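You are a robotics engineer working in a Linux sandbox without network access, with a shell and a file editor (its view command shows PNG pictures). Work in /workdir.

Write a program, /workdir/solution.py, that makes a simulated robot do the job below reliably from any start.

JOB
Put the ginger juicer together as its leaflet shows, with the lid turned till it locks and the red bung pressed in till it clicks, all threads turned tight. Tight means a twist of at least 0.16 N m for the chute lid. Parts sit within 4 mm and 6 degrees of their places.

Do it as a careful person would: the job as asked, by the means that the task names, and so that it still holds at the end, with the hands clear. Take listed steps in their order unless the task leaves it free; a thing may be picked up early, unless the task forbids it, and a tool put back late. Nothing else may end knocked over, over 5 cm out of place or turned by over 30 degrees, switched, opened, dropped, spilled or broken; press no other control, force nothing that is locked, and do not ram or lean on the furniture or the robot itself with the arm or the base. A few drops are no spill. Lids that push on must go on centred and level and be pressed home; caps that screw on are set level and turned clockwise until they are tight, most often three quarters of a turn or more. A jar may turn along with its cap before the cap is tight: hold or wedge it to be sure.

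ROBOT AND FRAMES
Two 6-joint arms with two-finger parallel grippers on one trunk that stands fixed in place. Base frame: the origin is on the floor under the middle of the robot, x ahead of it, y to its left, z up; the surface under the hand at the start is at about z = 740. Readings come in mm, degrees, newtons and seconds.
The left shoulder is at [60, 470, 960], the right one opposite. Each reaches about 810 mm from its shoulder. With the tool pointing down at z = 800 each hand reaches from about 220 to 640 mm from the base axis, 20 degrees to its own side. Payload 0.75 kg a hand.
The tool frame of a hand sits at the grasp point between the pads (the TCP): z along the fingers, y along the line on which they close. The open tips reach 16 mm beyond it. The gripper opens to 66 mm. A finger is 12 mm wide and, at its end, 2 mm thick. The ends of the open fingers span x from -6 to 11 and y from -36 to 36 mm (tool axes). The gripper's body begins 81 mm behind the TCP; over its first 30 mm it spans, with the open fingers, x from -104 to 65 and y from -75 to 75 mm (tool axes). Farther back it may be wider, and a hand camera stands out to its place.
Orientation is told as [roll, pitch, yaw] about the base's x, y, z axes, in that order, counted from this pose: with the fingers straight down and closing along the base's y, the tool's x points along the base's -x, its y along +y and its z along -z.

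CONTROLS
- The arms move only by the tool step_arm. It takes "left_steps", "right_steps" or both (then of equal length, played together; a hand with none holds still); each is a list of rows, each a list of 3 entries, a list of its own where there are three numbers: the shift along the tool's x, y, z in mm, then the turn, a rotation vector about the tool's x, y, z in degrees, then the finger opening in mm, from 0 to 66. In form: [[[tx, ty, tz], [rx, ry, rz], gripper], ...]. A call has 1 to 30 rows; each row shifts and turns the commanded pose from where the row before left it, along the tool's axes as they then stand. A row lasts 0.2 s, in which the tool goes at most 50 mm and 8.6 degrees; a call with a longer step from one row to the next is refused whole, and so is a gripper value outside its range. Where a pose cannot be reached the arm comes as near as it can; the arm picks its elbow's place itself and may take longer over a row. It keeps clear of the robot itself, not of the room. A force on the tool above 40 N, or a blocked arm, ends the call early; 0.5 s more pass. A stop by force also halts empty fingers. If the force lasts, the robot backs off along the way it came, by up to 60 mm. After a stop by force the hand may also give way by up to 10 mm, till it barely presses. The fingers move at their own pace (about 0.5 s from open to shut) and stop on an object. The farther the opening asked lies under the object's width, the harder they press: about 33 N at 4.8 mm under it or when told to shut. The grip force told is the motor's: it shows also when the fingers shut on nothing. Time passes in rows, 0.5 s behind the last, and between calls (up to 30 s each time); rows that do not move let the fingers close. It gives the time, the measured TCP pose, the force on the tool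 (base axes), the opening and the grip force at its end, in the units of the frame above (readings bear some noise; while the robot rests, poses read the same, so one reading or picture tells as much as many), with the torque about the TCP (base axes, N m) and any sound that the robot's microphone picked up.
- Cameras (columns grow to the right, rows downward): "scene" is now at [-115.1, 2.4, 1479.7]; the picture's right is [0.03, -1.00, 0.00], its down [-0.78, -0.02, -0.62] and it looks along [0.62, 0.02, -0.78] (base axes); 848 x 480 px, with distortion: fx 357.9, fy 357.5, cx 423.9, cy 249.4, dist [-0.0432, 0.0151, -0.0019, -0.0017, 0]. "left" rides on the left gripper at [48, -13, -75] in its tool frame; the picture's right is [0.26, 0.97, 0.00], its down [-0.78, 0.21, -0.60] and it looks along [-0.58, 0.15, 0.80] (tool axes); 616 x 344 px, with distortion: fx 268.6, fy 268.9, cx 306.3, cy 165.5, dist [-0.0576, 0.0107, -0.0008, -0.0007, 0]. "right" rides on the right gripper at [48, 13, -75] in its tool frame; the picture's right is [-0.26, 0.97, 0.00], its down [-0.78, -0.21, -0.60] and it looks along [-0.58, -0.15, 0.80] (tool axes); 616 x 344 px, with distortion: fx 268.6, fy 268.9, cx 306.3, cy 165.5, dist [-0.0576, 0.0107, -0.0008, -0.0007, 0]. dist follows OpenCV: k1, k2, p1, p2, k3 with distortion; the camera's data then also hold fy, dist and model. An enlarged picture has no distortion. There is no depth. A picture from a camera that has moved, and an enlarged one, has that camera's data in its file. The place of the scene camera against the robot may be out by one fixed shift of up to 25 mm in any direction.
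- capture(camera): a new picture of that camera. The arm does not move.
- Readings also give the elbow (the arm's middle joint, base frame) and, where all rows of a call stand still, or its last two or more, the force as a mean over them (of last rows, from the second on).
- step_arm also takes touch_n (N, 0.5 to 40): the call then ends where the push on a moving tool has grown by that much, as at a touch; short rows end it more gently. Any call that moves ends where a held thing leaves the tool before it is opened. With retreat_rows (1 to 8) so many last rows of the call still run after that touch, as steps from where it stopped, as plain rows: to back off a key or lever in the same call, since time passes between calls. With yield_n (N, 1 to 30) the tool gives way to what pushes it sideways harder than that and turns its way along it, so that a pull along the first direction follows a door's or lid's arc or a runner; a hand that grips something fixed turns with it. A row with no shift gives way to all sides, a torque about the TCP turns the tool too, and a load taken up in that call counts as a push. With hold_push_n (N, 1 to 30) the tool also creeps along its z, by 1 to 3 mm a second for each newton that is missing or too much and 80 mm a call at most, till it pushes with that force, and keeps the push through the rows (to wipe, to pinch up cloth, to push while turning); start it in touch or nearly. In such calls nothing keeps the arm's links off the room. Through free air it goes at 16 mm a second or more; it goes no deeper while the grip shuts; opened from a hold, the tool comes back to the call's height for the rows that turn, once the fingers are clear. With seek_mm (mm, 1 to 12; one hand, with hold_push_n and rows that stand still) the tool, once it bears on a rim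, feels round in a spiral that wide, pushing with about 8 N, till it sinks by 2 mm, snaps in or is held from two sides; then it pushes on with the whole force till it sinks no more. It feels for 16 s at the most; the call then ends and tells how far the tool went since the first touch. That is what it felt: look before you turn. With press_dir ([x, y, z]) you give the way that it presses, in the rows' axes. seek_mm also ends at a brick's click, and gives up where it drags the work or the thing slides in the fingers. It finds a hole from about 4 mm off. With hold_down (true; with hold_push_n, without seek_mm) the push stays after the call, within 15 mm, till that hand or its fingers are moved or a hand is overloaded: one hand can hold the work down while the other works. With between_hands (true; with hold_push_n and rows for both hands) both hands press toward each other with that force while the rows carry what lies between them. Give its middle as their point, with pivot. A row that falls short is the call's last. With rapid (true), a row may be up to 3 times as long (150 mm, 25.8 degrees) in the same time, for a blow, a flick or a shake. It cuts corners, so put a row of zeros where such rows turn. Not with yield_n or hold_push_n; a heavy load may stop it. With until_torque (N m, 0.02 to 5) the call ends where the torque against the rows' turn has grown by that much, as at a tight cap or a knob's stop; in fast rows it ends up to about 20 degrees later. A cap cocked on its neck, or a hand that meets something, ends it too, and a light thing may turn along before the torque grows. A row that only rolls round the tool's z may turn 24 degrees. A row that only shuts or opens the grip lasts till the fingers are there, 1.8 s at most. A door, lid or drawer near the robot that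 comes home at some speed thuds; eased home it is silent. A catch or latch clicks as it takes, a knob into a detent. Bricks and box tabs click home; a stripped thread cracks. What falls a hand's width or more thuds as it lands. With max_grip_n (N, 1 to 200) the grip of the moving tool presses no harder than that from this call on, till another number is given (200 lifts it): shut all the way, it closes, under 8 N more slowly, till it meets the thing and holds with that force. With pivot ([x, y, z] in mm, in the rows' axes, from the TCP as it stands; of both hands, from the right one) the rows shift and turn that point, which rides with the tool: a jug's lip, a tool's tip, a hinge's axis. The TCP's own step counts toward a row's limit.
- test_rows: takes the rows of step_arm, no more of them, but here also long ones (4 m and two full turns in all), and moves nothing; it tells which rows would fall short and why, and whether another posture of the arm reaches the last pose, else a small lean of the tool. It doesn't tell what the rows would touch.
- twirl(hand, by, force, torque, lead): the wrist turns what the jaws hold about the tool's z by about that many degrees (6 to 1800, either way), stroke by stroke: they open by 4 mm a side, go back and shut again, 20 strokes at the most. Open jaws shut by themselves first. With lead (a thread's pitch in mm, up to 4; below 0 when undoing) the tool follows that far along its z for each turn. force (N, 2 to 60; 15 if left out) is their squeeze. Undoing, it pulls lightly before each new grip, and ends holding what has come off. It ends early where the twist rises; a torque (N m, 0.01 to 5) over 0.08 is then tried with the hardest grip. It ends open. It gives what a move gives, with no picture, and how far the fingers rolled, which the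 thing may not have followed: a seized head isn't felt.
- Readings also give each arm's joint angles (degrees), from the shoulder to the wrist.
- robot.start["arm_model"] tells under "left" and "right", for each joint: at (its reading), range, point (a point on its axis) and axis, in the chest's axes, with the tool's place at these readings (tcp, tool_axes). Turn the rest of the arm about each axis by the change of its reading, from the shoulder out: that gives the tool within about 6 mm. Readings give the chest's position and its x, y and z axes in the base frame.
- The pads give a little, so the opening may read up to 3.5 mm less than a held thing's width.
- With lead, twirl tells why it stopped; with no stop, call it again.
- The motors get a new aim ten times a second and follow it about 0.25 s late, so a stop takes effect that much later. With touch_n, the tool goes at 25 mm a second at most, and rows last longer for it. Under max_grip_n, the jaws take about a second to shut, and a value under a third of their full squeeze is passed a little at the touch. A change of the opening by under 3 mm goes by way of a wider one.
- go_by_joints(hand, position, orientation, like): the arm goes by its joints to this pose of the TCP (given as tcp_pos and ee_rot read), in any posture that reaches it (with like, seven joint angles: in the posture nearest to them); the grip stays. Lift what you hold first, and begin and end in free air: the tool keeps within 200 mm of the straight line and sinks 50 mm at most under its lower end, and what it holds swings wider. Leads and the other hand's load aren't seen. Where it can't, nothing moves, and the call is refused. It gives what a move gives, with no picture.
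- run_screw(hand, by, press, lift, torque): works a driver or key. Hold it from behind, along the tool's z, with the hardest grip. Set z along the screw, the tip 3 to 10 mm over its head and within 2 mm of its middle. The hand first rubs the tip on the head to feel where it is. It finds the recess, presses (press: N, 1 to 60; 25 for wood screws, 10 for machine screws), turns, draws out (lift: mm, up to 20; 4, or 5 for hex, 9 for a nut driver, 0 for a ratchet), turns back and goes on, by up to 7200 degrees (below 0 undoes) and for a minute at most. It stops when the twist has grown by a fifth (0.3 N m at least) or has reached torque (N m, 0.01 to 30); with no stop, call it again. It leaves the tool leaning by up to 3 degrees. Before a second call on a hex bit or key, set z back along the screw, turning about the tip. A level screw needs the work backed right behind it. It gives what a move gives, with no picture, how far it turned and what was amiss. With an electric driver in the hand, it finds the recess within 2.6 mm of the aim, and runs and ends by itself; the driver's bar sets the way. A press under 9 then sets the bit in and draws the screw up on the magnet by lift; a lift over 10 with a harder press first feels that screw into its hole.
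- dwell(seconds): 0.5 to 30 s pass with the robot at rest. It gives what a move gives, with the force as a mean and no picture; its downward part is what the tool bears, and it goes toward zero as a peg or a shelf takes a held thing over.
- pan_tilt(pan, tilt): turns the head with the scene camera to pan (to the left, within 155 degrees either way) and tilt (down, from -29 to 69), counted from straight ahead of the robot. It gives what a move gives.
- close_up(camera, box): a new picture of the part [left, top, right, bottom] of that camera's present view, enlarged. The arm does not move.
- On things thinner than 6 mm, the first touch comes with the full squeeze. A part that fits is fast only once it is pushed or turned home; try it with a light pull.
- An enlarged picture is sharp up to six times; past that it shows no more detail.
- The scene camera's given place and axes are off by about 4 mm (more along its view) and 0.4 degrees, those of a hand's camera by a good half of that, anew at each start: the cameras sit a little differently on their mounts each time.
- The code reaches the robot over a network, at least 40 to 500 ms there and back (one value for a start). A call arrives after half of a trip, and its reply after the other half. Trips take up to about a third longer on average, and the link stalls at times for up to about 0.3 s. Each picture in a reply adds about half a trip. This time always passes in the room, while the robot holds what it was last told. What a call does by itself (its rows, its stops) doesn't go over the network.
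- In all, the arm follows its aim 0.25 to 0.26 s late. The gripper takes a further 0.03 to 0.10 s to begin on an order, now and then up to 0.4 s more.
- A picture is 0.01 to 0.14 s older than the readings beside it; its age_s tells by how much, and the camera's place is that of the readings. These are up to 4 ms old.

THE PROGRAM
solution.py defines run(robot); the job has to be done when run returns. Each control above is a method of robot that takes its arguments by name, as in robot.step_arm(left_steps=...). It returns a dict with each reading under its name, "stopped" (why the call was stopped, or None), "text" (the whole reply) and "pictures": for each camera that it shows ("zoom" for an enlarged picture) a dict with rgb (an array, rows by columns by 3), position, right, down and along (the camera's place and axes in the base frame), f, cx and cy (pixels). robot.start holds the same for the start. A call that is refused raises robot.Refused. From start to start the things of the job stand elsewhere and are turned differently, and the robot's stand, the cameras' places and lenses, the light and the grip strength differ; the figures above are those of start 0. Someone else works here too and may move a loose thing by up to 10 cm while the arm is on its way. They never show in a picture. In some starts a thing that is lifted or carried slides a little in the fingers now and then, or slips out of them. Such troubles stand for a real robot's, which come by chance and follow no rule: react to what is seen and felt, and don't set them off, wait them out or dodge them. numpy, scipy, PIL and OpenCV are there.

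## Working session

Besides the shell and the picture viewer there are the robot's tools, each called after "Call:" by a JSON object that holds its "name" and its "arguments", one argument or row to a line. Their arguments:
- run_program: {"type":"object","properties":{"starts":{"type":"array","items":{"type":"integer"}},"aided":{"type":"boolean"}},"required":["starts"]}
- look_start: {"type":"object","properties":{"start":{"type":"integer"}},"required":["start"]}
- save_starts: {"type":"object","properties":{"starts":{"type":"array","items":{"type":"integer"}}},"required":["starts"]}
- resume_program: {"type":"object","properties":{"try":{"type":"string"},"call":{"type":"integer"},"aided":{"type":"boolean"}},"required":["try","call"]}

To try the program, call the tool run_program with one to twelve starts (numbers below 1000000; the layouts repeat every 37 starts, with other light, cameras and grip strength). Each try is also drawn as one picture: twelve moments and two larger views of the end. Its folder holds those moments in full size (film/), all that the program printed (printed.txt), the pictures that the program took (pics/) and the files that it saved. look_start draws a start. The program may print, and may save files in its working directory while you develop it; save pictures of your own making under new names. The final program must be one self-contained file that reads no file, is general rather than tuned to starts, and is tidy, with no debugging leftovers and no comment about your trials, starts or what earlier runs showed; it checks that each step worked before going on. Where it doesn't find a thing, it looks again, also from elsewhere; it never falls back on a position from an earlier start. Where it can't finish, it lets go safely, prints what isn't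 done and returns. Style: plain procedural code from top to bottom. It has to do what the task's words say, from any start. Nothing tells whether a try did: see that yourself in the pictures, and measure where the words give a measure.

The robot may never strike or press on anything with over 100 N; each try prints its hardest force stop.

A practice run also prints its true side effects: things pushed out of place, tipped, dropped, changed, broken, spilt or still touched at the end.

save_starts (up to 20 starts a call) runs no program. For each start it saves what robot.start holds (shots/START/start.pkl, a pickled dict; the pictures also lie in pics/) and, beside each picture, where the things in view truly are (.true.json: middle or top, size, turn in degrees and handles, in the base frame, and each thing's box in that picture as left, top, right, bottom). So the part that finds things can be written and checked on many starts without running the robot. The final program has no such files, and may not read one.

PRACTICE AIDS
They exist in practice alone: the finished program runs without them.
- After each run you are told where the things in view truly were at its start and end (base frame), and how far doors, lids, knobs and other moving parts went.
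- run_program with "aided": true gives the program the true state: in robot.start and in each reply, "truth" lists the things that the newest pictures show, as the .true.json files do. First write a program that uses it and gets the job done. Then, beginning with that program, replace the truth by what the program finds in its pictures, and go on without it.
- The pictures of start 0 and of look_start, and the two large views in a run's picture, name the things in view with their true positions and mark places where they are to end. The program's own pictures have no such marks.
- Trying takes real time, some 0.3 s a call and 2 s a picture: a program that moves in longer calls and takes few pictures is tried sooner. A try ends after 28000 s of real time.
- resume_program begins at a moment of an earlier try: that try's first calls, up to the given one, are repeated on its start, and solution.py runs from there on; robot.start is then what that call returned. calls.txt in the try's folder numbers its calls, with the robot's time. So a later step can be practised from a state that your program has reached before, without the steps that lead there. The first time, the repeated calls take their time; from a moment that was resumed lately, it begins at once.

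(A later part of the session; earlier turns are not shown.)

```bash
cd /workdir; cat src/82_fetching.py src/85_fastening.py src/90_main.py
```

```text
# ---------------------------------------------------------------- fetching parts from behind the base

SHAFT_GRIP = (0, 115, 10.8, 1)
SOFTNESS = np.array([0.35, 0.15, 0.15, 0.4, 0.4, 0.0])
HARD = 8.0


def cost_of_taking(job, name):
    tree, T = obstacles(job, name), job['things'][name]['T']
    return min((grasps_of(name)[2] + stances(job, arm, tree, name, T)[0]).min() for arm in job['arms'].values())


def with_base_slid(job, by):
    """The job as it would stand with the base slid lengthwise by so many mm."""
    base = job['things']['base']
    return dict(job, things=dict(job['things'], base=dict(base, T=base['T'] @ frame([by, 0, 0]))))


def when_due(job, name):
    """The job as it will stand when a part's turn comes."""
    later = dict(job, things=dict(job['things']))
    for other in itertools.takewhile(lambda other: other != name, PARTS):
        later['things'][other] = dict(shape=SHAPES[other], T=later['things']['base']['T'] @ frame(PARTS[other]['seat']))
    return later


def plan_slide(job, by):
    """The arm and the grasp on the shaft with which the base is best slid lengthwise; at no finite cost if it has no room."""
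    ends = [(end['things']['base']['T'], obstacles(end, None)) for end in (job, with_base_slid(job, by))]
    swept = np.vstack([apply(between(ends[0][0], ends[1][0], share), SHAPES['base']['skin'][::2, :3]) for share in (0.3, 0.65, 1)])
    if obstacles(job, 'base').query(swept)[0].min() < 10 or ground_under(job, apply(ends[1][0], [np.sign(by) * 140, 0, 0])) != BOARD_Z:
        return dict(cost=np.inf)
    moves = []
    for arm, azimuth, tilt in itertools.product(job['arms'].values(), AZIMUTHS, (-44, -30, 0, 15, 30, 44)):
        grasp = grasp_on(SHAFT_GRIP, azimuth, tilt)
        (first, q0), (last, q1) = (stance(job, arm, tree, T @ grasp, opening_for(SHAFT_GRIP), 35 * UP) for T, tree in ends)
        moves.append(dict(cost=first + last + swing_cost(3 * (q1 - q0)) + (tilt / 60) ** 2, arm=arm, grip=SHAFT_GRIP, grasp=grasp))
    return min(moves, key=lambda move: move['cost'])


def drag(job, arm, goal):
    """Pull what the fingers grip to a point on the same level. The aim leads by as much as the pull bends the soft joints."""
    start, pull = true_pose(arm), 12.0
    for _ in range(22):
        here = np.r_[true_pose(arm)[:2, 3], goal[2]]
        ahead = goal - here
        q = joints_to(arm, frame(here + min(np.linalg.norm(ahead), 10) * unit(ahead), start[:3, :3]), 5)
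        if np.linalg.norm(ahead) < 8 or q is None:
            break
        torques = np.degrees(jacobian(arm['hand'], q)[:3].T @ (pull * unit(ahead) + 8 * UP)) / 1000
        reply = send(job, arm, np.linspace(arm['aim'], aim_for(arm, q, 0) + SOFTNESS * torques, 5)[1:])
        went = (true_pose(arm)[:3, 3] - here) @ unit(ahead)
        pull = np.clip(pull + 0.6 * (9 - went), 0, 30)
        say('drag', true_pose(arm)[:3, 3], round(went), round(pull), last_force(arm['hand']), last_text())  # dev
        if reply['stopped'] and is_empty(arm):
            break
    send(job, arm, np.linspace(arm['aim'], aim_for(arm, arm['q'], 0), 5)[1:])


def slide_base(job, by, move):
    """Draw the bare base lengthwise by its shaft. The board may creep along, so all is surveyed anew."""
    arm, base = move['arm'], job['things']['base']
    say('SLIDE', by, arm['hand'], move['cost'], tr_line('base', 'board'))  # dev
    approach(job, 'base', move)
    look(job, arm, base=1.5)
    seize(job, 'base', move)
    gripped = true_pose(arm)[:3, 3]
    drag(job, arm, gripped + by * base['T'][:3, 0])
    base['T'], arm['held'] = raised(base['T'], 1, (true_pose(arm)[:3, 3] - gripped) * [1, 1, 0]), 'base'
    let_go(job, arm, base['T'])
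    park(job, arm)
    for name in loose_parts(job):
        forget(job, name)
    survey(job)
    say('slid', tr_line('base', 'board'))  # dev


def cost_of_fetching(job, name):
    with contextlib.suppress(Trouble):
        return max(cost_of_taking(job, name), plan_move(job, name, False)['cost'] - 3)
    return np.inf


def fetch(job, name):
    """One step towards having a part where it can be taken when its turn comes. Tells whether there is nothing left to gain."""
    if name not in job['things'] or job['things'][name].pop('doubtful', False):
        hunt(job, name)
    if name not in loose_parts(job):
        return move_part(job, name, False)
    later = cost_of_taking(when_due(job, name), name)
    if later < HARD:
        return True
    now = cost_of_fetching(job, name)
    slides = [(by, plan_slide(job, by)) for by in (-140, -110, -80, -50, 50, 80, 110, 140) if now > HARD]
    slides = [(cost_of_fetching(with_base_slid(job, by), name) + abs(by) / 200, by, move) for by, move in slides if move['cost'] < np.inf]
    cost, by, move = min(slides, key=lambda slide: slide[0], default=(np.inf, 0, None))
    say('FETCH', name, now, later, [(round(c, 1), b) for c, b, _ in slides])  # dev
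    if cost < now - 3:
        return slide_base(job, by, move)
    if now < later - 3:
        return move_part(job, name, False)
    return True


# ---------------------------------------------------------------- pressing the bung home

SPOUT_UNDERSIDE = 13.0
BUNG_HEIGHT = 22.2


def pinch_on(azimuth, pitch, side, height):
    """The tool's pose in the bowl's frame with one finger over the bung and one under the spout."""
    z = about_z(azimuth) @ about_y(pitch) @ [1.0, 0, 0]
    y = about_z(azimuth) @ about_y(pitch) @ (side * UP)
    R = np.column_stack([np.cross(y, z), y, z])
    return frame([PARTS['bung']['seat'][0], 0, height] - R @ PAD, R)


def plan_pinch(job, height, opening):
    """The best arm and direction from which to squeeze the bung into the spout."""
    tree, bowl = obstacles(job, None), job['things']['bowl']['T']
    options = [(np.inf, None, None)]
    for arm, azimuth, pitch, side in itertools.product(job['arms'].values(), range(-120, 121, 10), (5, 9, 13), (-1, 1)):
        T = bowl @ pinch_on(azimuth, pitch, side, height)
        cost = stance(job, arm, tree, T, opening, -45 * T[:3, 2], 1.5)[0] + ((pitch - 5) / 6) ** 2
        options.append((cost, arm, (azimuth, pitch, side)))
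    return min(options, key=lambda option: option[0])


def press_bung(job):
    """Squeeze bung and spout between the fingers, so that the bowl does not tip, till the bung clicks."""
    things = job['things']
    top = PARTS['bung']['seat'][2] - PARTS['bowl']['seat'][2] + BUNG_HEIGHT
    height, opening = (top + SPOUT_UNDERSIDE) / 2 + 0.5, top - SPOUT_UNDERSIDE + 10
    cost, arm, way = plan_pinch(job, height, opening)
    if arm is None:
        raise Trouble('no hand can reach under the spout')
    say('PINCH', arm['hand'], way, cost)  # dev

    def hand_at(back):
        return things['bowl']['T'] @ pinch_on(*way, height) @ frame([0, 0, -back])

    park(job, other_arm(job, arm))
    take_bearings(job, arm)
    arm['opening'] = opening
    hover(job, arm, hand_at(0), -hand_at(0)[:3, 2], [48, 40])
    for back in (24, 20):
        if not well_seen(look(job, arm, bung=0.7, **under('bung')), 'bung', 0.45):
            lose(job, 'bung', 'is not in the spout')
        settle(job, arm, hand_at(back), within=1.2, weights=(0.7, 0.7, 1))
        say('miss', miss(arm, hand_at(back), PAD))  # dev
    arm['exit'] = hand_at(45)
    glide(job, arm, hand_at(0), 5)
    look(job, arm, bung=0.5)
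    settle(job, arm, hand_at(0), within=1.6, weights=(1, 1, 0.7))
    say('miss', miss(arm, hand_at(0), PAD))  # dev
    heard = len(job['sounds'])
    job['pinches'] += 1
    set_fingers(job, arm, 0)
    if len(job['sounds']) == heard:
        set_fingers(job, arm, 0)
    clicked = any('snap' in sound or 'click' in sound for sound in job['sounds'][heard:])
    say('pinch', arm['width'], job['sounds'][heard:], tr_line('bowl', 'bung'))  # dev
    set_fingers(job, arm, opening - 3)
    arm['exit'] = raised(true_pose(arm), -45, true_pose(arm)[:3, 2])
    withdraw(job, arm)
    things['bung']['T'] = raised(seat_of(job, 'bung'), -PARTS['bung']['sinks'] * clicked)
    seen = look(job, arm, middle_of(things['bung']), bung=0.5, **under('bung'))
    say(tr_line('bowl', 'bung'))  # dev
    if clicked and well_seen(seen, 'bung', 0.45):
        return job['fastened'].append('bung')
    resting = seat_of(job, 'bung')
    if refit(job, arm['views'], 'bung', [resting, raised(resting, -PARTS['bung']['sinks'])], 1.0, 1.5) < 0.45:
        lose(job, 'bung', 'is not in the spout')
    if not is_seated(job, 'bung'):
        job['mounted'].remove('bung')
    elif clicked or job['pinches'] > 2 and (resting - things['bung']['T'])[2, 3] > PARTS['bung']['sinks'] - 1.5:
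        job['fastened'].append('bung')


# ---------------------------------------------------------------- turning the lid

TURNING_GRIP = 18.0
TIGHT = 0.24
LID_TRAVEL = 180.0
SHORT_STROKE = 34.0


def plan_strokes(job):
    """The arm, tilt and azimuths for the longest easy clockwise stroke around the lid's chute."""
    tree, centre = obstacles(job, 'lid'), job['things']['lid']['T'][:3, 3]
    best = (0.0, None)
    for arm, tilt in itertools.product(job['arms'].values(), (-60, -52, -44, -36, -28, 44, 57)):
        outward = bearing(centre - SHOULDER[arm['hand']]) + (180 if tilt > 0 else 0)
        arc, worth, before = [], 0.0, None
        for azimuth in outward + np.arange(55, -56, -5):
            cost, q = stance(job, arm, tree, frame(centre) @ grasp_on(PARTS['lid']['grips'][0], azimuth, tilt), WIDEST, 25 * UP)
            if cost > 2.2 or (arc and np.abs(q - before).max() > 20):
                arc, worth = [], 0.0
            if cost <= 2.2:
                arc, worth, before = arc + [azimuth], worth + 1 / (1 + cost) / (1 + (tilt / 80) ** 2), q
                if worth > best[0]:
                    best = (worth, (arm, tilt, arc[0], arc[-1]))
    if best[1] is None or best[1][2] - best[1][3] < 15:
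        raise Trouble('no hand can turn the lid')
    return best[1]


def circle(job, arm, pose_at, start, end, step, **options):
    """Move the fingers through the poses for the azimuths from start to end."""
    path = [joints_to(arm, pose_at(a), 5) for a in np.linspace(start, end, 2 + int(abs(end - start) / step))[1:]]
    if any(q is None for q in path):
        raise Trouble('a turn is out of reach')
    return drive(job, arm, path, **options)


def turn_lid(job):
    """Turn the lid clockwise by its chute, stroke by stroke, till the twist has stopped two strokes at the thread's end.

    Near that end the strokes are short, because pads that slip on for long lever the bowl off the base.
    """
    lid, grip, sinks = job['things']['lid'], PARTS['lid']['grips'][0], PARTS['lid']['sinks']
    arm, tilt, start, end = plan_strokes(job)
    say('STROKES', arm['hand'], tilt, start - end)  # dev

    def hand_at(azimuth, height=-1.0):
        return frame(lid['T'][:3, 3] + height * UP - 2.5 * np.sign(tilt) * heading(azimuth)) @ grasp_on(grip, azimuth, tilt)

    park(job, other_arm(job, arm))
    take_bearings(job, arm)
    arm['opening'] = WIDEST
    azimuth, stops = (start + end) / 2, 0
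    hover(job, arm, hand_at(azimuth), UP, [36, 26])
    look(job, arm, lid=0.7, **under('lid'))
    settle(job, arm, hand_at(azimuth, 22), within=2.0)
    glide(job, arm, hand_at(azimuth))
    for _ in range(5 + int(LID_TRAVEL / (start - end))):
        half = np.clip(LID_TRAVEL + 15 - job['lid_turn'], min(SHORT_STROKE, start - end), start - end) / 2
        first, last = (start + end) / 2 + half, (start + end) / 2 - half
        for goal in np.linspace(azimuth, first, 2 + int(abs(first - azimuth) / 60))[1:]:
            circle(job, arm, hand_at, azimuth, goal, 7.0)
            azimuth, arm['exit'] = goal, hand_at(goal, 25)
            if not well_seen(look(job, arm, lid=0.7), 'lid'):
                raise Trouble('the lid is not to be seen')
        settle(job, arm, hand_at(first, 0), within=1.4)
        set_fingers(job, arm, 0, max_grip_n=TURNING_GRIP)
        before = true_pose(arm)
        reply = circle(job, arm, hand_at, first, last, 3.5, until_torque=TIGHT)
        stroke = -turn_of(true_pose(arm)[:3, :3] @ before[:3, :3].T)[2]
        gripped = abs(arm['width'] - grip[2]) < 5
        say('stroke', round(job['lid_turn']), round(stroke), arm['width'], last_force(arm['hand']), last_text(), tr_line('bowl', 'lid'))  # dev
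        set_fingers(job, arm, WIDEST, max_grip_n=200)
        azimuth, arm['exit'] = first - stroke, raised(true_pose(arm), 26)
        job['lid_turn'] += stroke * gripped
        stops += gripped and 'torque' in str(reply['stopped']) and job['lid_turn'] > LID_TRAVEL - 5
        lid['T'][2, 3] = max(lid['T'][2, 3] - sinks * stroke / LID_TRAVEL, seat_of(job, 'lid')[2, 3] - sinks)
        if stops == 2:
            break
    withdraw(job, arm)
    look(job, arm, middle_of(lid), lid=1.0, **under('lid'))
    refit(job, arm['views'], 'lid', [lid['T']], 1.0, 1.5)
    say(tr_line('base', 'bowl', 'lid'))  # dev
    if stops < 2 or not is_seated(job, 'lid'):
        raise Trouble('the lid does not get tight')
    job['fastened'].append('lid')


# ---------------------------------------------------------------- the job

FASTENING = {'bung': press_bung, 'lid': turn_lid}
MOST_TRIES = 9


def steps_left(job):
    """What is still to do, in the leaflet's order."""
    steps = [(verb, name) for name in PARTS for verb in ('mount', 'fasten') if verb == 'mount' or name in FASTENING]
    return [(verb, name) for verb, name in steps if name not in job['mounted' if verb == 'mount' else 'fastened']]


def begin(robot):
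    """Calibrate the hands' cameras, swing the arms out of the head's view and point the head at the table."""
    job = dict(robot=robot, things={}, mounted=[], fastened=[], lifted=set(), pinches=0, lid_turn=0.0, sounds=[],
               arms={hand: new_arm(robot.start, hand) for hand in HANDS})
    JOB.update(job); job = JOB  # dev
    for arm in job['arms'].values():
        calibrate_camera(arm, robot.start)
        drive(job, arm, rows_through(arm['hand'], [arm['q'], rest_for(arm)]))
    for pan, tilt in ((0, 50), (-6, 46), (6, 54)):
        robot.pan_tilt(pan=pan, tilt=tilt)
        job['scene'], job['things'] = view_of(robot.capture(camera='scene')['pictures']['scene']), {}
        try:
            survey(job)
            break
        except Trouble as trouble:
            print('Looking again:', trouble)
    return job


def clear_hands(job):
    """Draw both hands out of the work and to their rest. A hand keeps a part that it holds."""
    for arm in job['arms'].values():
        with contextlib.suppress(Trouble):
            if arm['held']:
                check_hold(job, arm)
        if not arm['held'] and arm['opening'] < arm['width'] + 4:
            set_fingers(job, arm, max(arm['width'] + 9, 20), max_grip_n=200)
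        for retreat in (lambda: withdraw(job, arm), lambda: park(job, arm), lambda: glide(job, arm, raised(true_pose(arm), 40)),
                        lambda: park(job, arm)):
            with contextlib.suppress(Trouble):
                if np.abs(rest_for(arm) - arm['q']).max() > 4:
                    retreat()


def attempt(job, action, *arguments):
    """Do something. After any trouble, step back and survey the table anew."""
    checkpoint(job, action, arguments)  # dev
    try:
        return action(job, *arguments)
    except (Trouble, job['robot'].Refused) as trouble:
        say('TROUBLE', trouble, last_text())  # dev
        print('Stepping back:', trouble)
        clear_hands(job)
        with contextlib.suppress(Trouble):
            survey(job)


def prepare(job):
    """Find every part and bring forward those that the base or the growing juicer would hide from the hands."""
    for arm in job['arms'].values():
        attempt(job, take_bearings, arm)
    for name in PARTS:
        for _ in range(6):
            if attempt(job, fetch, name):
                break


def assemble(job):
    """Do the steps in their order, each till it has worked, and look the juicer over at the end."""
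    tries = collections.Counter()
    while steps_left(job):
        step = verb, name = steps_left(job)[0]
        tries[step] += 1
        if tries[step] > MOST_TRIES:
            return
        if verb == 'mount':
            attempt(job, move_part, name)
        else:
            attempt(job, FASTENING[name])
        if not steps_left(job):
            clear_hands(job)
            attempt(job, survey)


def run(robot):
    job = begin(robot)
    if 'base' in job['things']:
        prepare(job)
        assemble(job)
        for arm in job['arms'].values():
            if arm['held']:
                attempt(job, put, arm, False)
        clear_hands(job)
    left = ['%s the %s' % step for step in steps_left(job)]
    print('Not done: ' + ', '.join(left) if left else 'The juicer is put together.')
```

```bash
cd /workdir; cat src/40_arm.py src/50_motion.py src/55_routes.py
```

```text
# ---------------------------------------------------------------- the arms

HANDS = ('left', 'right')
TOOL_DOWN = np.diag([-1.0, 1.0, -1.0])
SHOULDER = {'left': np.array([60.0, 470.0, 960.0]), 'right': np.array([60.0, -470.0, 960.0])}
UPPER_ARM, FOREARM, HAND_LENGTH, CRANK = 305.9, 300.0, 199.8, 11.31
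JOINT_LOW = np.array([-150.0, -95.0, 24.0, -165.0, 12.0, -169.0])
JOINT_HIGH = np.array([150.0, 69.0, 165.0, 165.0, 122.0, 169.0])


def about_y(degrees):
    c, s = np.cos(np.radians(degrees)), np.sin(np.radians(degrees))
    return np.array([[c, 0, s], [0, 1, 0], [-s, 0, c]])


def about_z(degrees):
    c, s = np.cos(np.radians(degrees)), np.sin(np.radians(degrees))
    return np.array([[c, -s, 0], [s, c, 0], [0, 0, 1]])


def links(hand, q):
    """Frames of the upper arm, the forearm, the wrist and the tool; z runs along each."""
    upper = frame(SHOULDER[hand], about_z(q[0]) @ about_y(q[1] + CRANK))
    fore = frame(upper[:3, 3] + UPPER_ARM * upper[:3, 2], about_z(q[0]) @ about_y(q[1] + q[2]) @ about_z(q[3]))
    wrist = frame(fore[:3, 3] + FOREARM * fore[:3, 2], fore[:3, :3] @ about_y(q[4]))
    return upper, fore, wrist, frame(wrist[:3, 3] + HAND_LENGTH * wrist[:3, 2], wrist[:3, :3] @ about_z(q[5]))


def tool_at(hand, q):
    return links(hand, q)[3]


def joints_for(hand, T, slack=0.0):
    """Joint angles that put the tool at T, well inside their ranges and away from a straight wrist; or None."""
    x, y, z = T[:3, 3] - HAND_LENGTH * T[:3, 2] - SHOULDER[hand]
    bend = (x * x + y * y + z * z - UPPER_ARM ** 2 - FOREARM ** 2) / (2 * UPPER_ARM * FOREARM)
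    if abs(bend) >= 1:
        return None
    bend = np.arccos(bend)
    lean = np.arctan2(np.hypot(x, y), z) - np.arctan2(FOREARM * np.sin(bend), UPPER_ARM + FOREARM * np.cos(bend))
    azimuth = np.degrees(np.arctan2(y, x))
    W = (about_z(azimuth) @ about_y(np.degrees(lean + bend))).T @ T[:3, :3]
    q = np.r_[azimuth, np.degrees(lean) - CRANK, np.degrees(bend) + CRANK,
              np.degrees([np.arctan2(W[1, 2], W[0, 2]), np.arccos(np.clip(W[2, 2], -1, 1)), np.arctan2(W[2, 1], -W[2, 0])])]
    return q if (q > JOINT_LOW - slack).all() and (q < JOINT_HIGH + slack).all() else None


def jacobian(hand, q):
    """How the tool shifts (mm) and turns (degrees) for a degree of each joint."""
    upper, fore, wrist, tool = links(hand, q)
    axes = np.array([UP, upper[:3, 1], upper[:3, 1], fore[:3, 2], wrist[:3, 1], tool[:3, 2]])
    centres = np.array([upper[:3, 3], upper[:3, 3], fore[:3, 3], wrist[:3, 3], wrist[:3, 3], tool[:3, 3]])
    return np.vstack([np.radians(np.cross(axes, tool[:3, 3] - centres)).T, axes.T])


def read_pose(reply, hand):
    R = Rotation.from_euler('xyz', reply[hand + '_ee_rot'], degrees=True).as_matrix()
    return frame(reply[hand + '_tcp_pos'], R @ TOOL_DOWN)



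# ---------------------------------------------------------------- where a hand truly is

SAG = np.array([0.0, 0.15, 0.15, 0.4, 0.4, 0.0])
STICTION = np.array([0.11, 0.05, 0.08, 0.17, 0.19, 0.17])
LOAD_STICTION = np.array([0.0, 0.1, 0.1, 0.0, 0.0, 0.0])
ROOM_PIVOT = np.array([450.0, 0.0, 800.0])
OFFSET, FLEX, TOOL, ROOM, LOCAL = slice(0, 6), slice(6, 12), slice(12, 18), slice(18, 24), slice(24, 30)
ERROR_PRIOR = np.r_[0.8, 0.8, 1.0, 1.5, 1.5, 1.5, 0, 0.08, 0.08, 0.5, 0.5, 0, 3, 3, 3, 1.2, 1.2, 1.2,
                    11, 11, 3, 0.4, 0.4, 0.6, 0.9, 0.9, 0.9, 0.3, 0.3, 0.3]


def weight_torques(hand, q):
    """What the arm's own weight puts on each joint (N m)."""
    upper, fore, wrist, tool = links(hand, q)
    at_wrist = 7.8 * (tool[:3, 3] - 10 * tool[:3, 0] - 110 * tool[:3, 2] - wrist[:3, 3])
    at_elbow = at_wrist + (7.8 * FOREARM + 7.4 * 170) * fore[:3, 2]
    at_shoulder = at_elbow + (15.2 * UPPER_ARM + 7.8 * 200) * upper[:3, 2]
    pairs = ((upper[:3, 1], at_shoulder), (upper[:3, 1], at_elbow), (fore[:3, 2], at_wrist), (wrist[:3, 1], at_wrist))
    return np.array([0.0] + [axis[1] * moment[0] - axis[0] * moment[1] for axis, moment in pairs] + [0.0]) / 1000


def new_arm(reply, hand):
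    q = joints_for(hand, read_pose(reply, hand), 200)
    return dict(hand=hand, q=q, aim=q - SAG * weight_torques(hand, q), trim=np.zeros(6), opening=WIDEST,
                width=reply[hand + '_width'], error=np.zeros(30), doubt=np.diag(ERROR_PRIOR ** 2), oriented=False,
                held=None, sure=False, grasp=None, grip=None, exit=None)


def true_pose(arm, q=None):
    """Where the fingers are in the room when the joints read q."""
    q, e = arm['q'] if q is None else q, arm['error']
    T = tool_at(arm['hand'], q + e[OFFSET] + e[FLEX] * weight_torques(arm['hand'], q)) @ twist(e[TOOL], np.zeros(3))
    T = twist(e[ROOM], ROOM_PIVOT) @ T
    return twist(e[LOCAL], T[:3, 3]) @ T


def joints_to(arm, T, slack=0.0):
    """The joint readings at which the fingers truly are at T, or None."""
    e = arm['error']
    T = inverse(twist(e[ROOM], ROOM_PIVOT)) @ twist(-e[LOCAL], T[:3, 3]) @ T @ inverse(twist(e[TOOL], np.zeros(3)))
    q = joints_for(arm['hand'], T, 30)
    if q is None:
        return None
    q = q - e[OFFSET] - e[FLEX] * weight_torques(arm['hand'], q)
    return q if (q > JOINT_LOW - slack).all() and (q < JOINT_HIGH + slack).all() else None


def error_effects(arm):
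    """How the true pose shifts and turns with each entry of the arm's error."""
    J, T = jacobian(arm['hand'], arm['q']), tool_at(arm['hand'], arm['q'])
    room = np.eye(6)
    room[:3, 3:] = np.radians(np.cross(np.eye(3), T[:3, 3] - ROOM_PIVOT)).T
    return np.hstack([J, J * weight_torques(arm['hand'], arm['q']), np.kron(np.eye(2), T[:3, :3]), room, np.eye(6)])


def learn_error(arm, shift, remaining):
    """Take in that a picture put the hand off by this shift, with this uncertainty left."""
    H = error_effects(arm)
    before = H @ arm['doubt'] @ H.T
    gain = arm['doubt'] @ H.T @ np.linalg.inv(before)
    arm['error'] = arm['error'] + gain @ shift
    arm['doubt'] = arm['doubt'] - gain @ (before - remaining) @ gain.T


def take_readings(arm, T):
    """Note a new reading of the tool. The local part of the error fades as the arm moves on."""
    q = joints_for(arm['hand'], T, 200)
    if q is None:
        return
    kept = np.ones(30)
    kept[LOCAL] = 0.985 * np.exp(-np.linalg.norm(q - arm['q']) / 40)
    arm['q'], arm['error'], arm['trim'] = q, arm['error'] * kept, arm['trim'] * kept[LOCAL]
    arm['doubt'] = arm['doubt'] * np.outer(kept, kept) + np.diag((1 - kept ** 2) * ERROR_PRIOR ** 2)


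# ---------------------------------------------------------------- moving an arm

class Trouble(Exception):
    """A step did not go as planned."""


def note_reply(job, arm, reply, aim):
    job['sounds'] += [line for line in reply['text'].splitlines() if line.startswith('heard')]
    if 'out of reach' in reply['text']:
        reply['stopped'] = reply['stopped'] or 'out of reach'
    take_readings(arm, read_pose(reply, arm['hand']))
    arm['width'], arm['joints'] = reply[arm['hand'] + '_width'], list(reply[arm['hand'] + '_joint angles'])
    arm['aim'] = aim_for(arm, arm['q'], 0) if reply['stopped'] else aim
    if arm['held']:
        job['things'][arm['held']]['T'] = true_pose(arm) @ inverse(arm['grasp'])


def aim_for(arm, q, way):
    """What to ask of the joints so that they come to rest at q, each arriving from the side given by way."""
    load = weight_torques(arm['hand'], q)
    return q - SAG * load + (STICTION + LOAD_STICTION * np.abs(load)) * way + arm['trim']


def send(job, arm, aims, **options):
    """Drive the joints' aim through these points, one row each."""
    hand = arm['hand']
    poses = [tool_at(hand, arm['aim'])]
    for goal in (tool_at(hand, q) for q in aims):
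        start, step = poses[-1], inverse(poses[-1]) @ goal
        count = 1 + int(max(np.linalg.norm(step[:3, 3]) / 48, np.linalg.norm(turn_of(step[:3, :3])) / 8.3))
        poses += [between(start, goal, (k + 1) / count) for k in range(count)]
    steps = [inverse(a) @ b for a, b in zip(poses, poses[1:])]
    rows = [[step[:3, 3].tolist(), turn_of(step[:3, :3]).tolist(), float(arm['opening'])] for step in steps]
    for first in range(0, len(rows), 30):
        reply = job['robot'].step_arm(**{hand + '_steps': rows[first:first + 30]}, **options)
        note_reply(job, arm, reply, aims[-1])
        if reply['stopped']:
            break
    return reply


def drive(job, arm, path, **options):
    """Move through these joint readings."""
    aims, behind, way = [], arm['q'], np.zeros(6)
    for q in path:
        ahead = np.abs(q - behind) > 0.1
        way, behind = np.where(ahead, np.sign(q - behind), way), np.where(ahead, q, behind)
        aims.append(aim_for(arm, q, way))
    return send(job, arm, aims, **options)


def nudge(job, arm, T, free=True):
    """A short and exact move to T. In free air, what it misses by is trimmed off the moves that follow."""
    q = joints_to(arm, T, 5)
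    if q is None or np.abs(q - arm['q']).max() > 25:
        raise Trouble('a pose is out of reach')
    way = np.sign(q - arm['q']) * np.clip(np.abs(q - arm['q']) / 0.12, 0, 1)
    aim = aim_for(arm, q, way)
    asked = tool_at(arm['hand'], aim)
    try:
        reply = job['robot'].go_by_joints(
            hand=arm['hand'], position=asked[:3, 3].tolist(), like=arm['joints'],
            orientation=Rotation.from_matrix(asked[:3, :3] @ TOOL_DOWN).as_euler('xyz', degrees=True).tolist())
        note_reply(job, arm, reply, aim)
    except job['robot'].Refused as e:  # dev
        say('REFUSED', e)  # dev
        reply = send(job, arm, [aim])  # dev
    except job['robot'].Refused:
        reply = send(job, arm, [aim])
    if free and not reply['stopped']:
        arm['trim'] = np.clip(arm['trim'] + 0.35 * (q - arm['q']), -0.8, 0.8)
    return reply


def glide(job, arm, T, pace=8.0, **options):
    """Move the fingers along a straight line to T, by about so many mm a row."""
    start = true_pose(arm)
    length = max(np.linalg.norm(T[:3, 3] - start[:3, 3]), 4 * np.linalg.norm(turn_of(T[:3, :3] @ start[:3, :3].T)))
    count = int(length / pace) + 1
    path = [joints_to(arm, between(start, T, (k + 1) / count), 5) for k in range(count)]
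    if any(q is None for q in path) or np.abs(np.diff([arm['q']] + path, axis=0)).max() > 25:
        raise Trouble('a straight move is out of reach')
    return drive(job, arm, path, **options)


def miss(arm, T, point):
    """By how much a point that rides with the tool misses where it would be with the tool at T."""
    return apply(true_pose(arm), point) - apply(T, point)


def settle(job, arm, T, point=PAD, within=0.9, weights=(1, 1, 0.5)):
    """Go to T and correct till the point is there, as far as the sticky joints let it."""
    if np.linalg.norm(miss(arm, T, point)) > 12:
        glide(job, arm, T)
    for attempt in range(8):
        if np.linalg.norm(miss(arm, T, point) * weights) < within * (1 + 0.1 * attempt):
            break
        nudge(job, arm, T)
        say('  nudge', miss(arm, T, point), arm['trim'])  # dev


def set_fingers(job, arm, opening, **options):
    arm['opening'] = float(np.clip(opening, 0, WIDEST))
    return send(job, arm, [arm['aim']], **options)


def raised(T, by, direction=UP):
    return frame(T[:3, 3] + by * direction, T[:3, :3])


# ---------------------------------------------------------------- keeping clear

def ground_under(job, points):
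    inside = np.abs(apply(inverse(job['things']['board']['T']), points)[..., :2]) < BOARD_HALF + 2
    return np.where(points[..., 0] < DECK_X, DECK_Z, np.where(inside.all(-1), BOARD_Z, TABLE_Z))


def finger_bodies(T, width, shapes):
    return [dict(shape=shapes[side], T=T @ frame([0, side * width / 2, 0])) for side in (-1, 1)]


def arm_bodies(arm):
    """The fingers, the palm, the forearm and the upper arm, where they are now."""
    T = true_pose(arm)
    upper, fore, _, _ = links(arm['hand'], arm['q'])
    off = T @ inverse(tool_at(arm['hand'], arm['q']))
    return finger_bodies(T, arm['width'], FINGER_SCREENS) + [
        dict(shape=PALM, T=T), dict(shape=LIMB, T=off @ fore), dict(shape=LIMB, T=off @ upper)]


def surface(bodies):
    return np.vstack([apply(body['T'], body['shape']['skin'][:, :3]) for body in bodies])


def others_than(job, name):
    return [thing for other, thing in job['things'].items() if other not in (name, 'board')]


def obstacles(job, without, more=()):
    """The surfaces of all things but one, ready for distance queries."""
    return cKDTree(surface(others_than(job, without) + list(more)))


def other_arm(job, arm):
    return job['arms'][HANDS[arm['hand'] == 'left']]


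def clearance(job, tree, points, far=45.0):
    points = points[points[:, 2] < tree.maxes[2] + far]
    if not len(points):
        return far
    nearest = tree.query(points, distance_upper_bound=far)[0].min()
    return float(min(far, nearest, (points[:, 2] - ground_under(job, points)).min()))


@functools.lru_cache(64)
def hand_points(width):
    """Surface points in the tool's frame: of the finger ends, and of the rest of the hand."""
    return (surface(finger_bodies(np.eye(4), width, FINGER_ENDS)),
            surface(finger_bodies(np.eye(4), width, FINGER_ROOTS) + [dict(shape=PALM, T=np.eye(4))]))


def forearm_points(hand, q):
    return apply(links(hand, q)[1], LIMB['skin'][:, :3])


def lifted_to(arm, q, height):
    """The same hand pose at a greater height, drawn back towards the shoulder as far as that needs."""
    T = true_pose(arm, q)
    if height <= T[2, 3]:
        return q
    back = unit((SHOULDER[arm['hand']] - T[:3, 3]) * [1, 1, 0])
    for retreat in np.arange(0, 160, 15):
        high = joints_to(arm, raised(raised(T, height - T[2, 3]), retreat, back), 4)
        if high is not None and np.abs(high - q).max() < 90 and high[2] > min(q[2] - 1, 33):
            return high
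    return q


def rows_through(hand, corners, pace=30.0):
    """Joint readings, one for each row, along straight stretches in joint space; slower at the corners."""
    path = []
    for a, b in zip(corners, corners[1:]):
        if np.abs(b - a).max() < 0.01:
            continue
        poses = [tool_at(hand, a + (b - a) * s) for s in np.linspace(0, 1, 13)]
        longest = max(max(np.linalg.norm(B[:3, 3] - A[:3, 3]) / pace, np.linalg.norm(turn_of(B[:3, :3] @ A[:3, :3].T)) / 6.5)
                      for A, B in zip(poses, poses[1:]))
        weights = np.r_[0.4, np.ones(int(12 * longest)), 0.6, 0.3]
        path += [a + (b - a) * s for s in np.cumsum(weights) / weights.sum()]
    return path or [corners[-1]]


def route(job, arm, goal):
    """Corners of a way to the goal that keeps clear, and by how much it falls short of the clearance wanted."""
    tree = obstacles(job, arm['held'], arm_bodies(other_arm(job, arm)))
    points = np.vstack(hand_points(max(arm['opening'], arm['width'])))
    if arm['held']:
        points = np.vstack([points, apply(inverse(arm['grasp']), SHAPES[arm['held']]['skin'][::3, :3])])

    def room_at(q):
        return clearance(job, tree, np.vstack([apply(true_pose(arm, q), points), forearm_points(arm['hand'], q)]))

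    ends = [(true_pose(arm, q)[:3, 3], max(room_at(q), 1.0)) for q in (arm['q'], goal)]
    ways = []
    for height in (0, 850, 890, 930, 970, 1010, 1060, 1120, 1180):
        corners = [arm['q'], lifted_to(arm, arm['q'], height), lifted_to(arm, goal, height), goal]
        shortfall = 0.0
        for q in rows_through(arm['hand'], corners, 20.0):
            place = true_pose(arm, q)[:3, 3]
            wanted = min(32.0, *[0.7 * room + 0.2 * np.linalg.norm(place - end) for end, room in ends])
            shortfall = max(shortfall, 1 - room_at(q) / wanted)
            if ways and shortfall >= min(way[1] for way in ways):
                break
        ways.append((corners, shortfall))
        if shortfall <= 0:
            break
    return min(ways, key=lambda way: way[1])


def travel(job, arm, goal):
    """Go through free air to these joint readings."""
    if goal is None:
        raise Trouble('a pose is out of reach')
    corners, shortfall = route(job, arm, goal)
    if shortfall > 0.6:
        raise Trouble('there is no clear way')
    reply = drive(job, arm, rows_through(arm['hand'], corners))
    if reply['stopped']:
        raise Trouble('a move was stopped: %s' % reply['stopped'])


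def rest_for(arm):
    """Joints that keep the arm out of the head camera's view and out of the other arm's way."""
    rest = joints_for(arm['hand'], frame([215, np.sign(SHOULDER[arm['hand']][1]) * 520, 1120], TOOL_DOWN))
    rest[5] = np.clip(arm['q'][5], -150, 150)
    return rest


def park(job, arm):
    if np.abs(rest_for(arm) - arm['q']).max() > 4:
        travel(job, arm, rest_for(arm))
```

```bash
cd /workdir; cat dev/harness.py dev/pics.py dev/driver.py dev/load.py dev/sum.sh dev/res.sh dev/pr.sh dev/build.sh; ls dev
```

```text
import sys, re, traceback, shutil; sys.path.insert(0,'/workdir/dev')
exec(open(globals().get('LOAD','/workdir/dev/load.py')).read()); exec(open('/workdir/dev/truthjob.py').read())
from devlib import Log
JOB={}
def call_no(): return len(JOB['robot'].log)-1+JOB.get('call0',0)
def say(*a):
    with open('said.txt','a') as f: print(f"[{call_no()}]",*a,file=f)
def latest_truth(n=2):
    return {KEY[t['name']]:t for _,k,r in JOB['robot'].log[-n:] for t in r.get('truth',[]) if t['name'] in KEY}
def centre_of(n,T): return apply(JOB.get('fix',np.eye(4))@T,np.array([0,0,SHAPES[n]['skin'][:,2].max()/2])-np.array(OFFS.get(n,[0,0,0.])))
def report_look(job,arm,views,seen,rig):
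    k=call_no(); th=job['things']
    names=[n for n in seen if n!='all']
    for i,view in enumerate(views):
        img=overlay(view,[th[n] for n in names],scale=924/view['image'].shape[1])
        Image.fromarray(img[:516]).save(f'look{k-len(views)+1+i:03d}.jpg',quality=85)
    tr=latest_truth(); msg=''
    for n in names:
        if n in tr and (n==arm['held'] or n==job.get('focus')):
            msg+=f" {n}: e {(centre_of(n,th[n]['T'])-tr[n]['centre']).round(1)} tilt {angle_between(th[n]['T'][:3,2],UP):.1f}/{tr[n]['tilt']} foot {tr[n]['foot_top_z'][0]}"
    say('look',arm['hand'][0],' '.join(f"{n[:5]}={a:.2f}/{b}" for n,(a,b) in seen.items() if b>15),'shift',rig['shift'].round(1),msg)
def report_survey(job,view):
    tr=latest_truth(14); th=job['things']
    if 'fix' not in job and 'base' in tr and 'base' in th:
        E=np.array([np.array(tr[n]['centre'])-centre_of(n,th[n]['T']) for n in th if n in tr and n not in('board',)])
        job['fix']=frame(np.median(E,axis=0)*[1,1,0])
    Image.fromarray(overlay(view,list(th.values()))).save(f'survey{call_no():03d}.jpg',quality=85)
    say('SURVEY missing',[n for n in SEARCH_ORDER if n not in th],'fix',job.get('fix',np.eye(4))[:2,3],
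        ' '.join(f"{n}:e{np.linalg.norm(centre_of(n,t['T'])-tr[n]['centre']):.0f}" for n,t in th.items() if n in tr and n!='board' and np.linalg.norm(centre_of(n,t['T'])-tr[n]['centre'])>3))
def report_plan(job,name,m):
    job['focus']=name; g=m['grasp']
    say('PLAN',name,m['arm']['hand'],m['grip'],'tilt',round(np.degrees(np.arctan2(g[2,0],-g[2,2]))),'cost',round(m['cost'],1),'' if m['spot'] is None else f"relay {m['spot'][:3,3].round()} {m['spot'][2,2]:.1f}")
def checkpoint(job,action,arguments):
    if os.path.exists(f'state{call_no():03d}.pkl') and action is fetch: return
    d={a:b for a,b in job.items() if a not in('robot','things','cands')}; d['things']={n:{a:b for a,b in t.items() if a!='shape'} for n,t in job['things'].items()}
    slim=lambda v:{**{a:b for a,b in v.items() if a!='layers'},'image':np.zeros(v['image'].shape[:2]+(0,)),'screens':[]}
    d['scene']=slim(d['scene']); d['arms']={h:dict(a,views=[slim(a['views'][0])]) for h,a in d['arms'].items()}
    pickle.dump(d,open(f'state{call_no():03d}.pkl','wb')); say('STEP',action.__name__,[a for a in arguments if not isinstance(a,dict)],round(time.process_time()))
def load_state(path):
    d=pickle.load(open(path,'rb'))
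    for n,t in d['things'].items(): t['shape']=SHAPES[n]
    return d
def restore(robot,path):
    JOB.update(load_state(path)); JOB['robot']=Log(robot); JOB['call0']=int(re.search(r'state(\d+)',path)[1])
    for h,a in JOB['arms'].items(): a['joints']=a.get('joints',robot.start.get(h+'_joint angles'))
    return JOB
def start_no(): return int(os.getcwd().split('start')[-1].split('_')[0])
def tr_line(*names):
    t=latest_truth(); return ' '.join(f"{n}:{t[n]['centre']} y{t[n]['yaw']:.0f} t{t[n]['tilt']} {t[n]['foot_top_z']}" for n in names if n in t)
def last_text(n=1):
    return [l for l in JOB['robot'].log[-n][2]['text'].splitlines() if not re.match(r'(time|left_|right_|chest|head|.* joints allow)',l)][:3]
def last_force(h):
    r=[r for n,k,r in JOB['robot'].log if h+'_ft_force' in r][-1]; return r[h+'_ft_force'],r[h+'_ft_torque']
real_run=run
def run(robot):
    try:
        if globals().get('STATE'):
            job=restore(robot,STATE); job['lifted'] or prepare(job); assemble(job); clear_hands(job); print('left',steps_left(job))
        else: real_run(Log(robot))
    except Exception: traceback.print_exc(file=sys.stdout)
    finally:
        if 'robot' in JOB: JOB['robot'].save(); print(JOB['sounds'])
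_ls=load_state
def load_state(path):
    d=_ls(path); d.setdefault('lifted',{k[1] for k in d.get('tries',[]) if len(k)==3}); d.setdefault('lid_turn',0.0); d.setdefault('slid',0.0); d.setdefault('pinches',0); return d
def pic_files(run):
    """call number -> picture file"""
    L=pickle.load(open(f'/workdir/runs/{run}/log.pkl','rb'))
    files=sorted(f for f in glob.glob(f'/workdir/runs/{run}/pics/*.png') if not os.path.basename(f).startswith('000_'))
    calls=[(i,c) for i,(n,k,r) in enumerate(L) if i for c in r.get('pictures',{})]
    assert len(files)==len(calls),(len(files),len(calls))
    return L,{i:f for (i,c),f in zip(calls,files)}
def view_at(L,files,i):
    p=dict(next(iter(L[i][2]['pictures'].values()))); p['rgb']=np.asarray(Image.open(files[i]).convert('RGB')); return view_of(p)
def calls_between(run,a,b,what='look'):
    f=f'/workdir/runs/{run}/said.txt'; f=f if os.path.exists(f) else f'/workdir/runs/{run}/printed.txt'
    out=[];on=False
    for l in open(f):
        if a in l: on=True; out.append([])
        elif on and b in l: on=False
        elif on and what in l: out[-1].append(int(l[1:l.index(']')]))
    return out
class Replay:
    """serves the logged pictures from a call on"""
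    def __init__(s,run,first): s.L,s.F=pic_files(run); s.i=first; s.log=s.L[:first]
    def _next(s,**k):
        while s.i not in s.F: s.i+=1
        c,p=next(iter(s.L[s.i][2]['pictures'].items())); p=dict(p,rgb=np.asarray(Image.open(s.F[s.i]).convert('RGB'))); s.i+=1; s.log=s.L[:s.i]
        return dict(pictures={c:p})
    capture=close_up=_next
def survey_view(run,call,state=None):
    """the table view of the survey that ended at this call, with the state saved there"""
    job=load_state(f'/workdir/runs/{run}/state{state or call:03d}.pkl'); r=Replay(run,call); i=call
    while r.L[i-1][0]=='close_up' and abs(np.subtract(*r.L[i-1][1]['box'][2::-2])-848/3)<1: i-=1
    r.i=i; job['robot']=r; v=table_view(job); JOB.update(job); read_materials(job,v); return job,v
exec(open('/workdir/dev/harness.py').read())
dev_run=run
def run(robot): dev_run(robot)
import glob as _g
for _f in sorted(_g.glob('/workdir/src/*.py'))+['/workdir/dev/tools.py']:
    exec(compile(open(_f).read(),_f,'exec'),globals())
#!/bin/bash
# sum.sh RUN : troubles, relays and outcome of each start
for d in $(ls -d /workdir/runs/$1_start* | sort -t t -k4 -n); do
echo "== ${d##*/}: $(grep -a 'put together\|Not done\|^left\|Error' $d/printed.txt | cut -c1-110 | tr '\n' ' ') relays $(grep -c relay $d/said.txt)"
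grep -E '^\[[0-9]+\] (TROUBLE|SLIDE|hold|held|gone|REFUSED)' $d/said.txt | sed -E "s/\['(taken|[0-9.]+ times)[^]]*\]//; s/np.float64//g" | cut -c1-150 | awk '{k=$0; sub(/^[^ ]+ /,"",k); if (n[k]++<2) print}' | head -${2:-12}
done
#!/bin/bash
# res.sh RUN START CALL : driver that resumes from a saved state
printf "STATE='/workdir/runs/%s_start%s/state%03d.pkl'\n" $1 $2 $3 > /workdir/solution.py; cat /workdir/dev/driver.py >> /workdir/solution.py
#!/bin/bash
# pr.sh RUN START [from-call] [to-call] : short view of a run's print-out
d=/workdir/runs/$1_start$2
awk -v f=${3:-0} -v t=${4:-99999} '{n=$1; gsub(/[][]/,"",n); if ($1 ~ /^\[[0-9]/) c=n+0; if (c>=f && c<=t) print}' $(ls $d/said.txt 2>/dev/null || echo $d/printed.txt) | grep -v '^\.\.\.\.\|^Stepping back' | sed -E 's/ (board|holde|base|juice|pulp |sieve|bowl|bung|cage|strai|auger|lid|hoppe|pushe)=0\.[7-9][0-9]\/[0-9]+//g; s/ [a-z ]{3,5}=1\.00\/[0-9]+//g; s/  +/ /g; s/\[ /[/g; s/ \]/]/g; s/np.float64//g; s/array//g; s/(nudge \[[^]]*\]).*/\1/' | cut -c1-220
#!/bin/bash
# build.sh [out] : join src/*.py into one file without the development lines
cd /workdir; cat src/*.py | grep -v '# dev$' | python -c "
import sys,re
s=sys.stdin.read()
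s=re.sub(r'\n+(# -{20,}.*)\n+(?=def |class |@)',r'\n\n\n\1\n\n',s)
s=re.sub(r'\n+(# -{20,})',r'\n\n\n\1',s)
sys.stdout.write(s.rstrip()+'\n')" > ${1:-solution.py}
python -m pyflakes ${1:-solution.py} 2>/dev/null; python -c "import ast;ast.parse(open('${1:-solution.py}').read())"; wc -l ${1:-solution.py}
__pycache__
build.sh
calib1.pkl
calib1.py
calib2.py
calib3.py
colour_stats.py
devlib.py
driver.py
early.py
ed.py
err_model.py
finger_fit.py
gbj.py
hand_data.py
hand_fit.pkl
hand_fit.py
harness.py
held_stats.py
jl.py
load.py
looks.py
margins.py
margins2.py
mosaics.py
par.json
pics.py
plan_all.py
plan_fast.py
plan_lid.py
plan_pinch.py
pr.sh
pshapes.py
res.sh
servo1.py
servo2.py
servo3.py
shape_fit.py
show_raw.py
show_vs.py
showlog.py
st.py
sum.sh
test_survey.py
tools.py
truthjob.py
```

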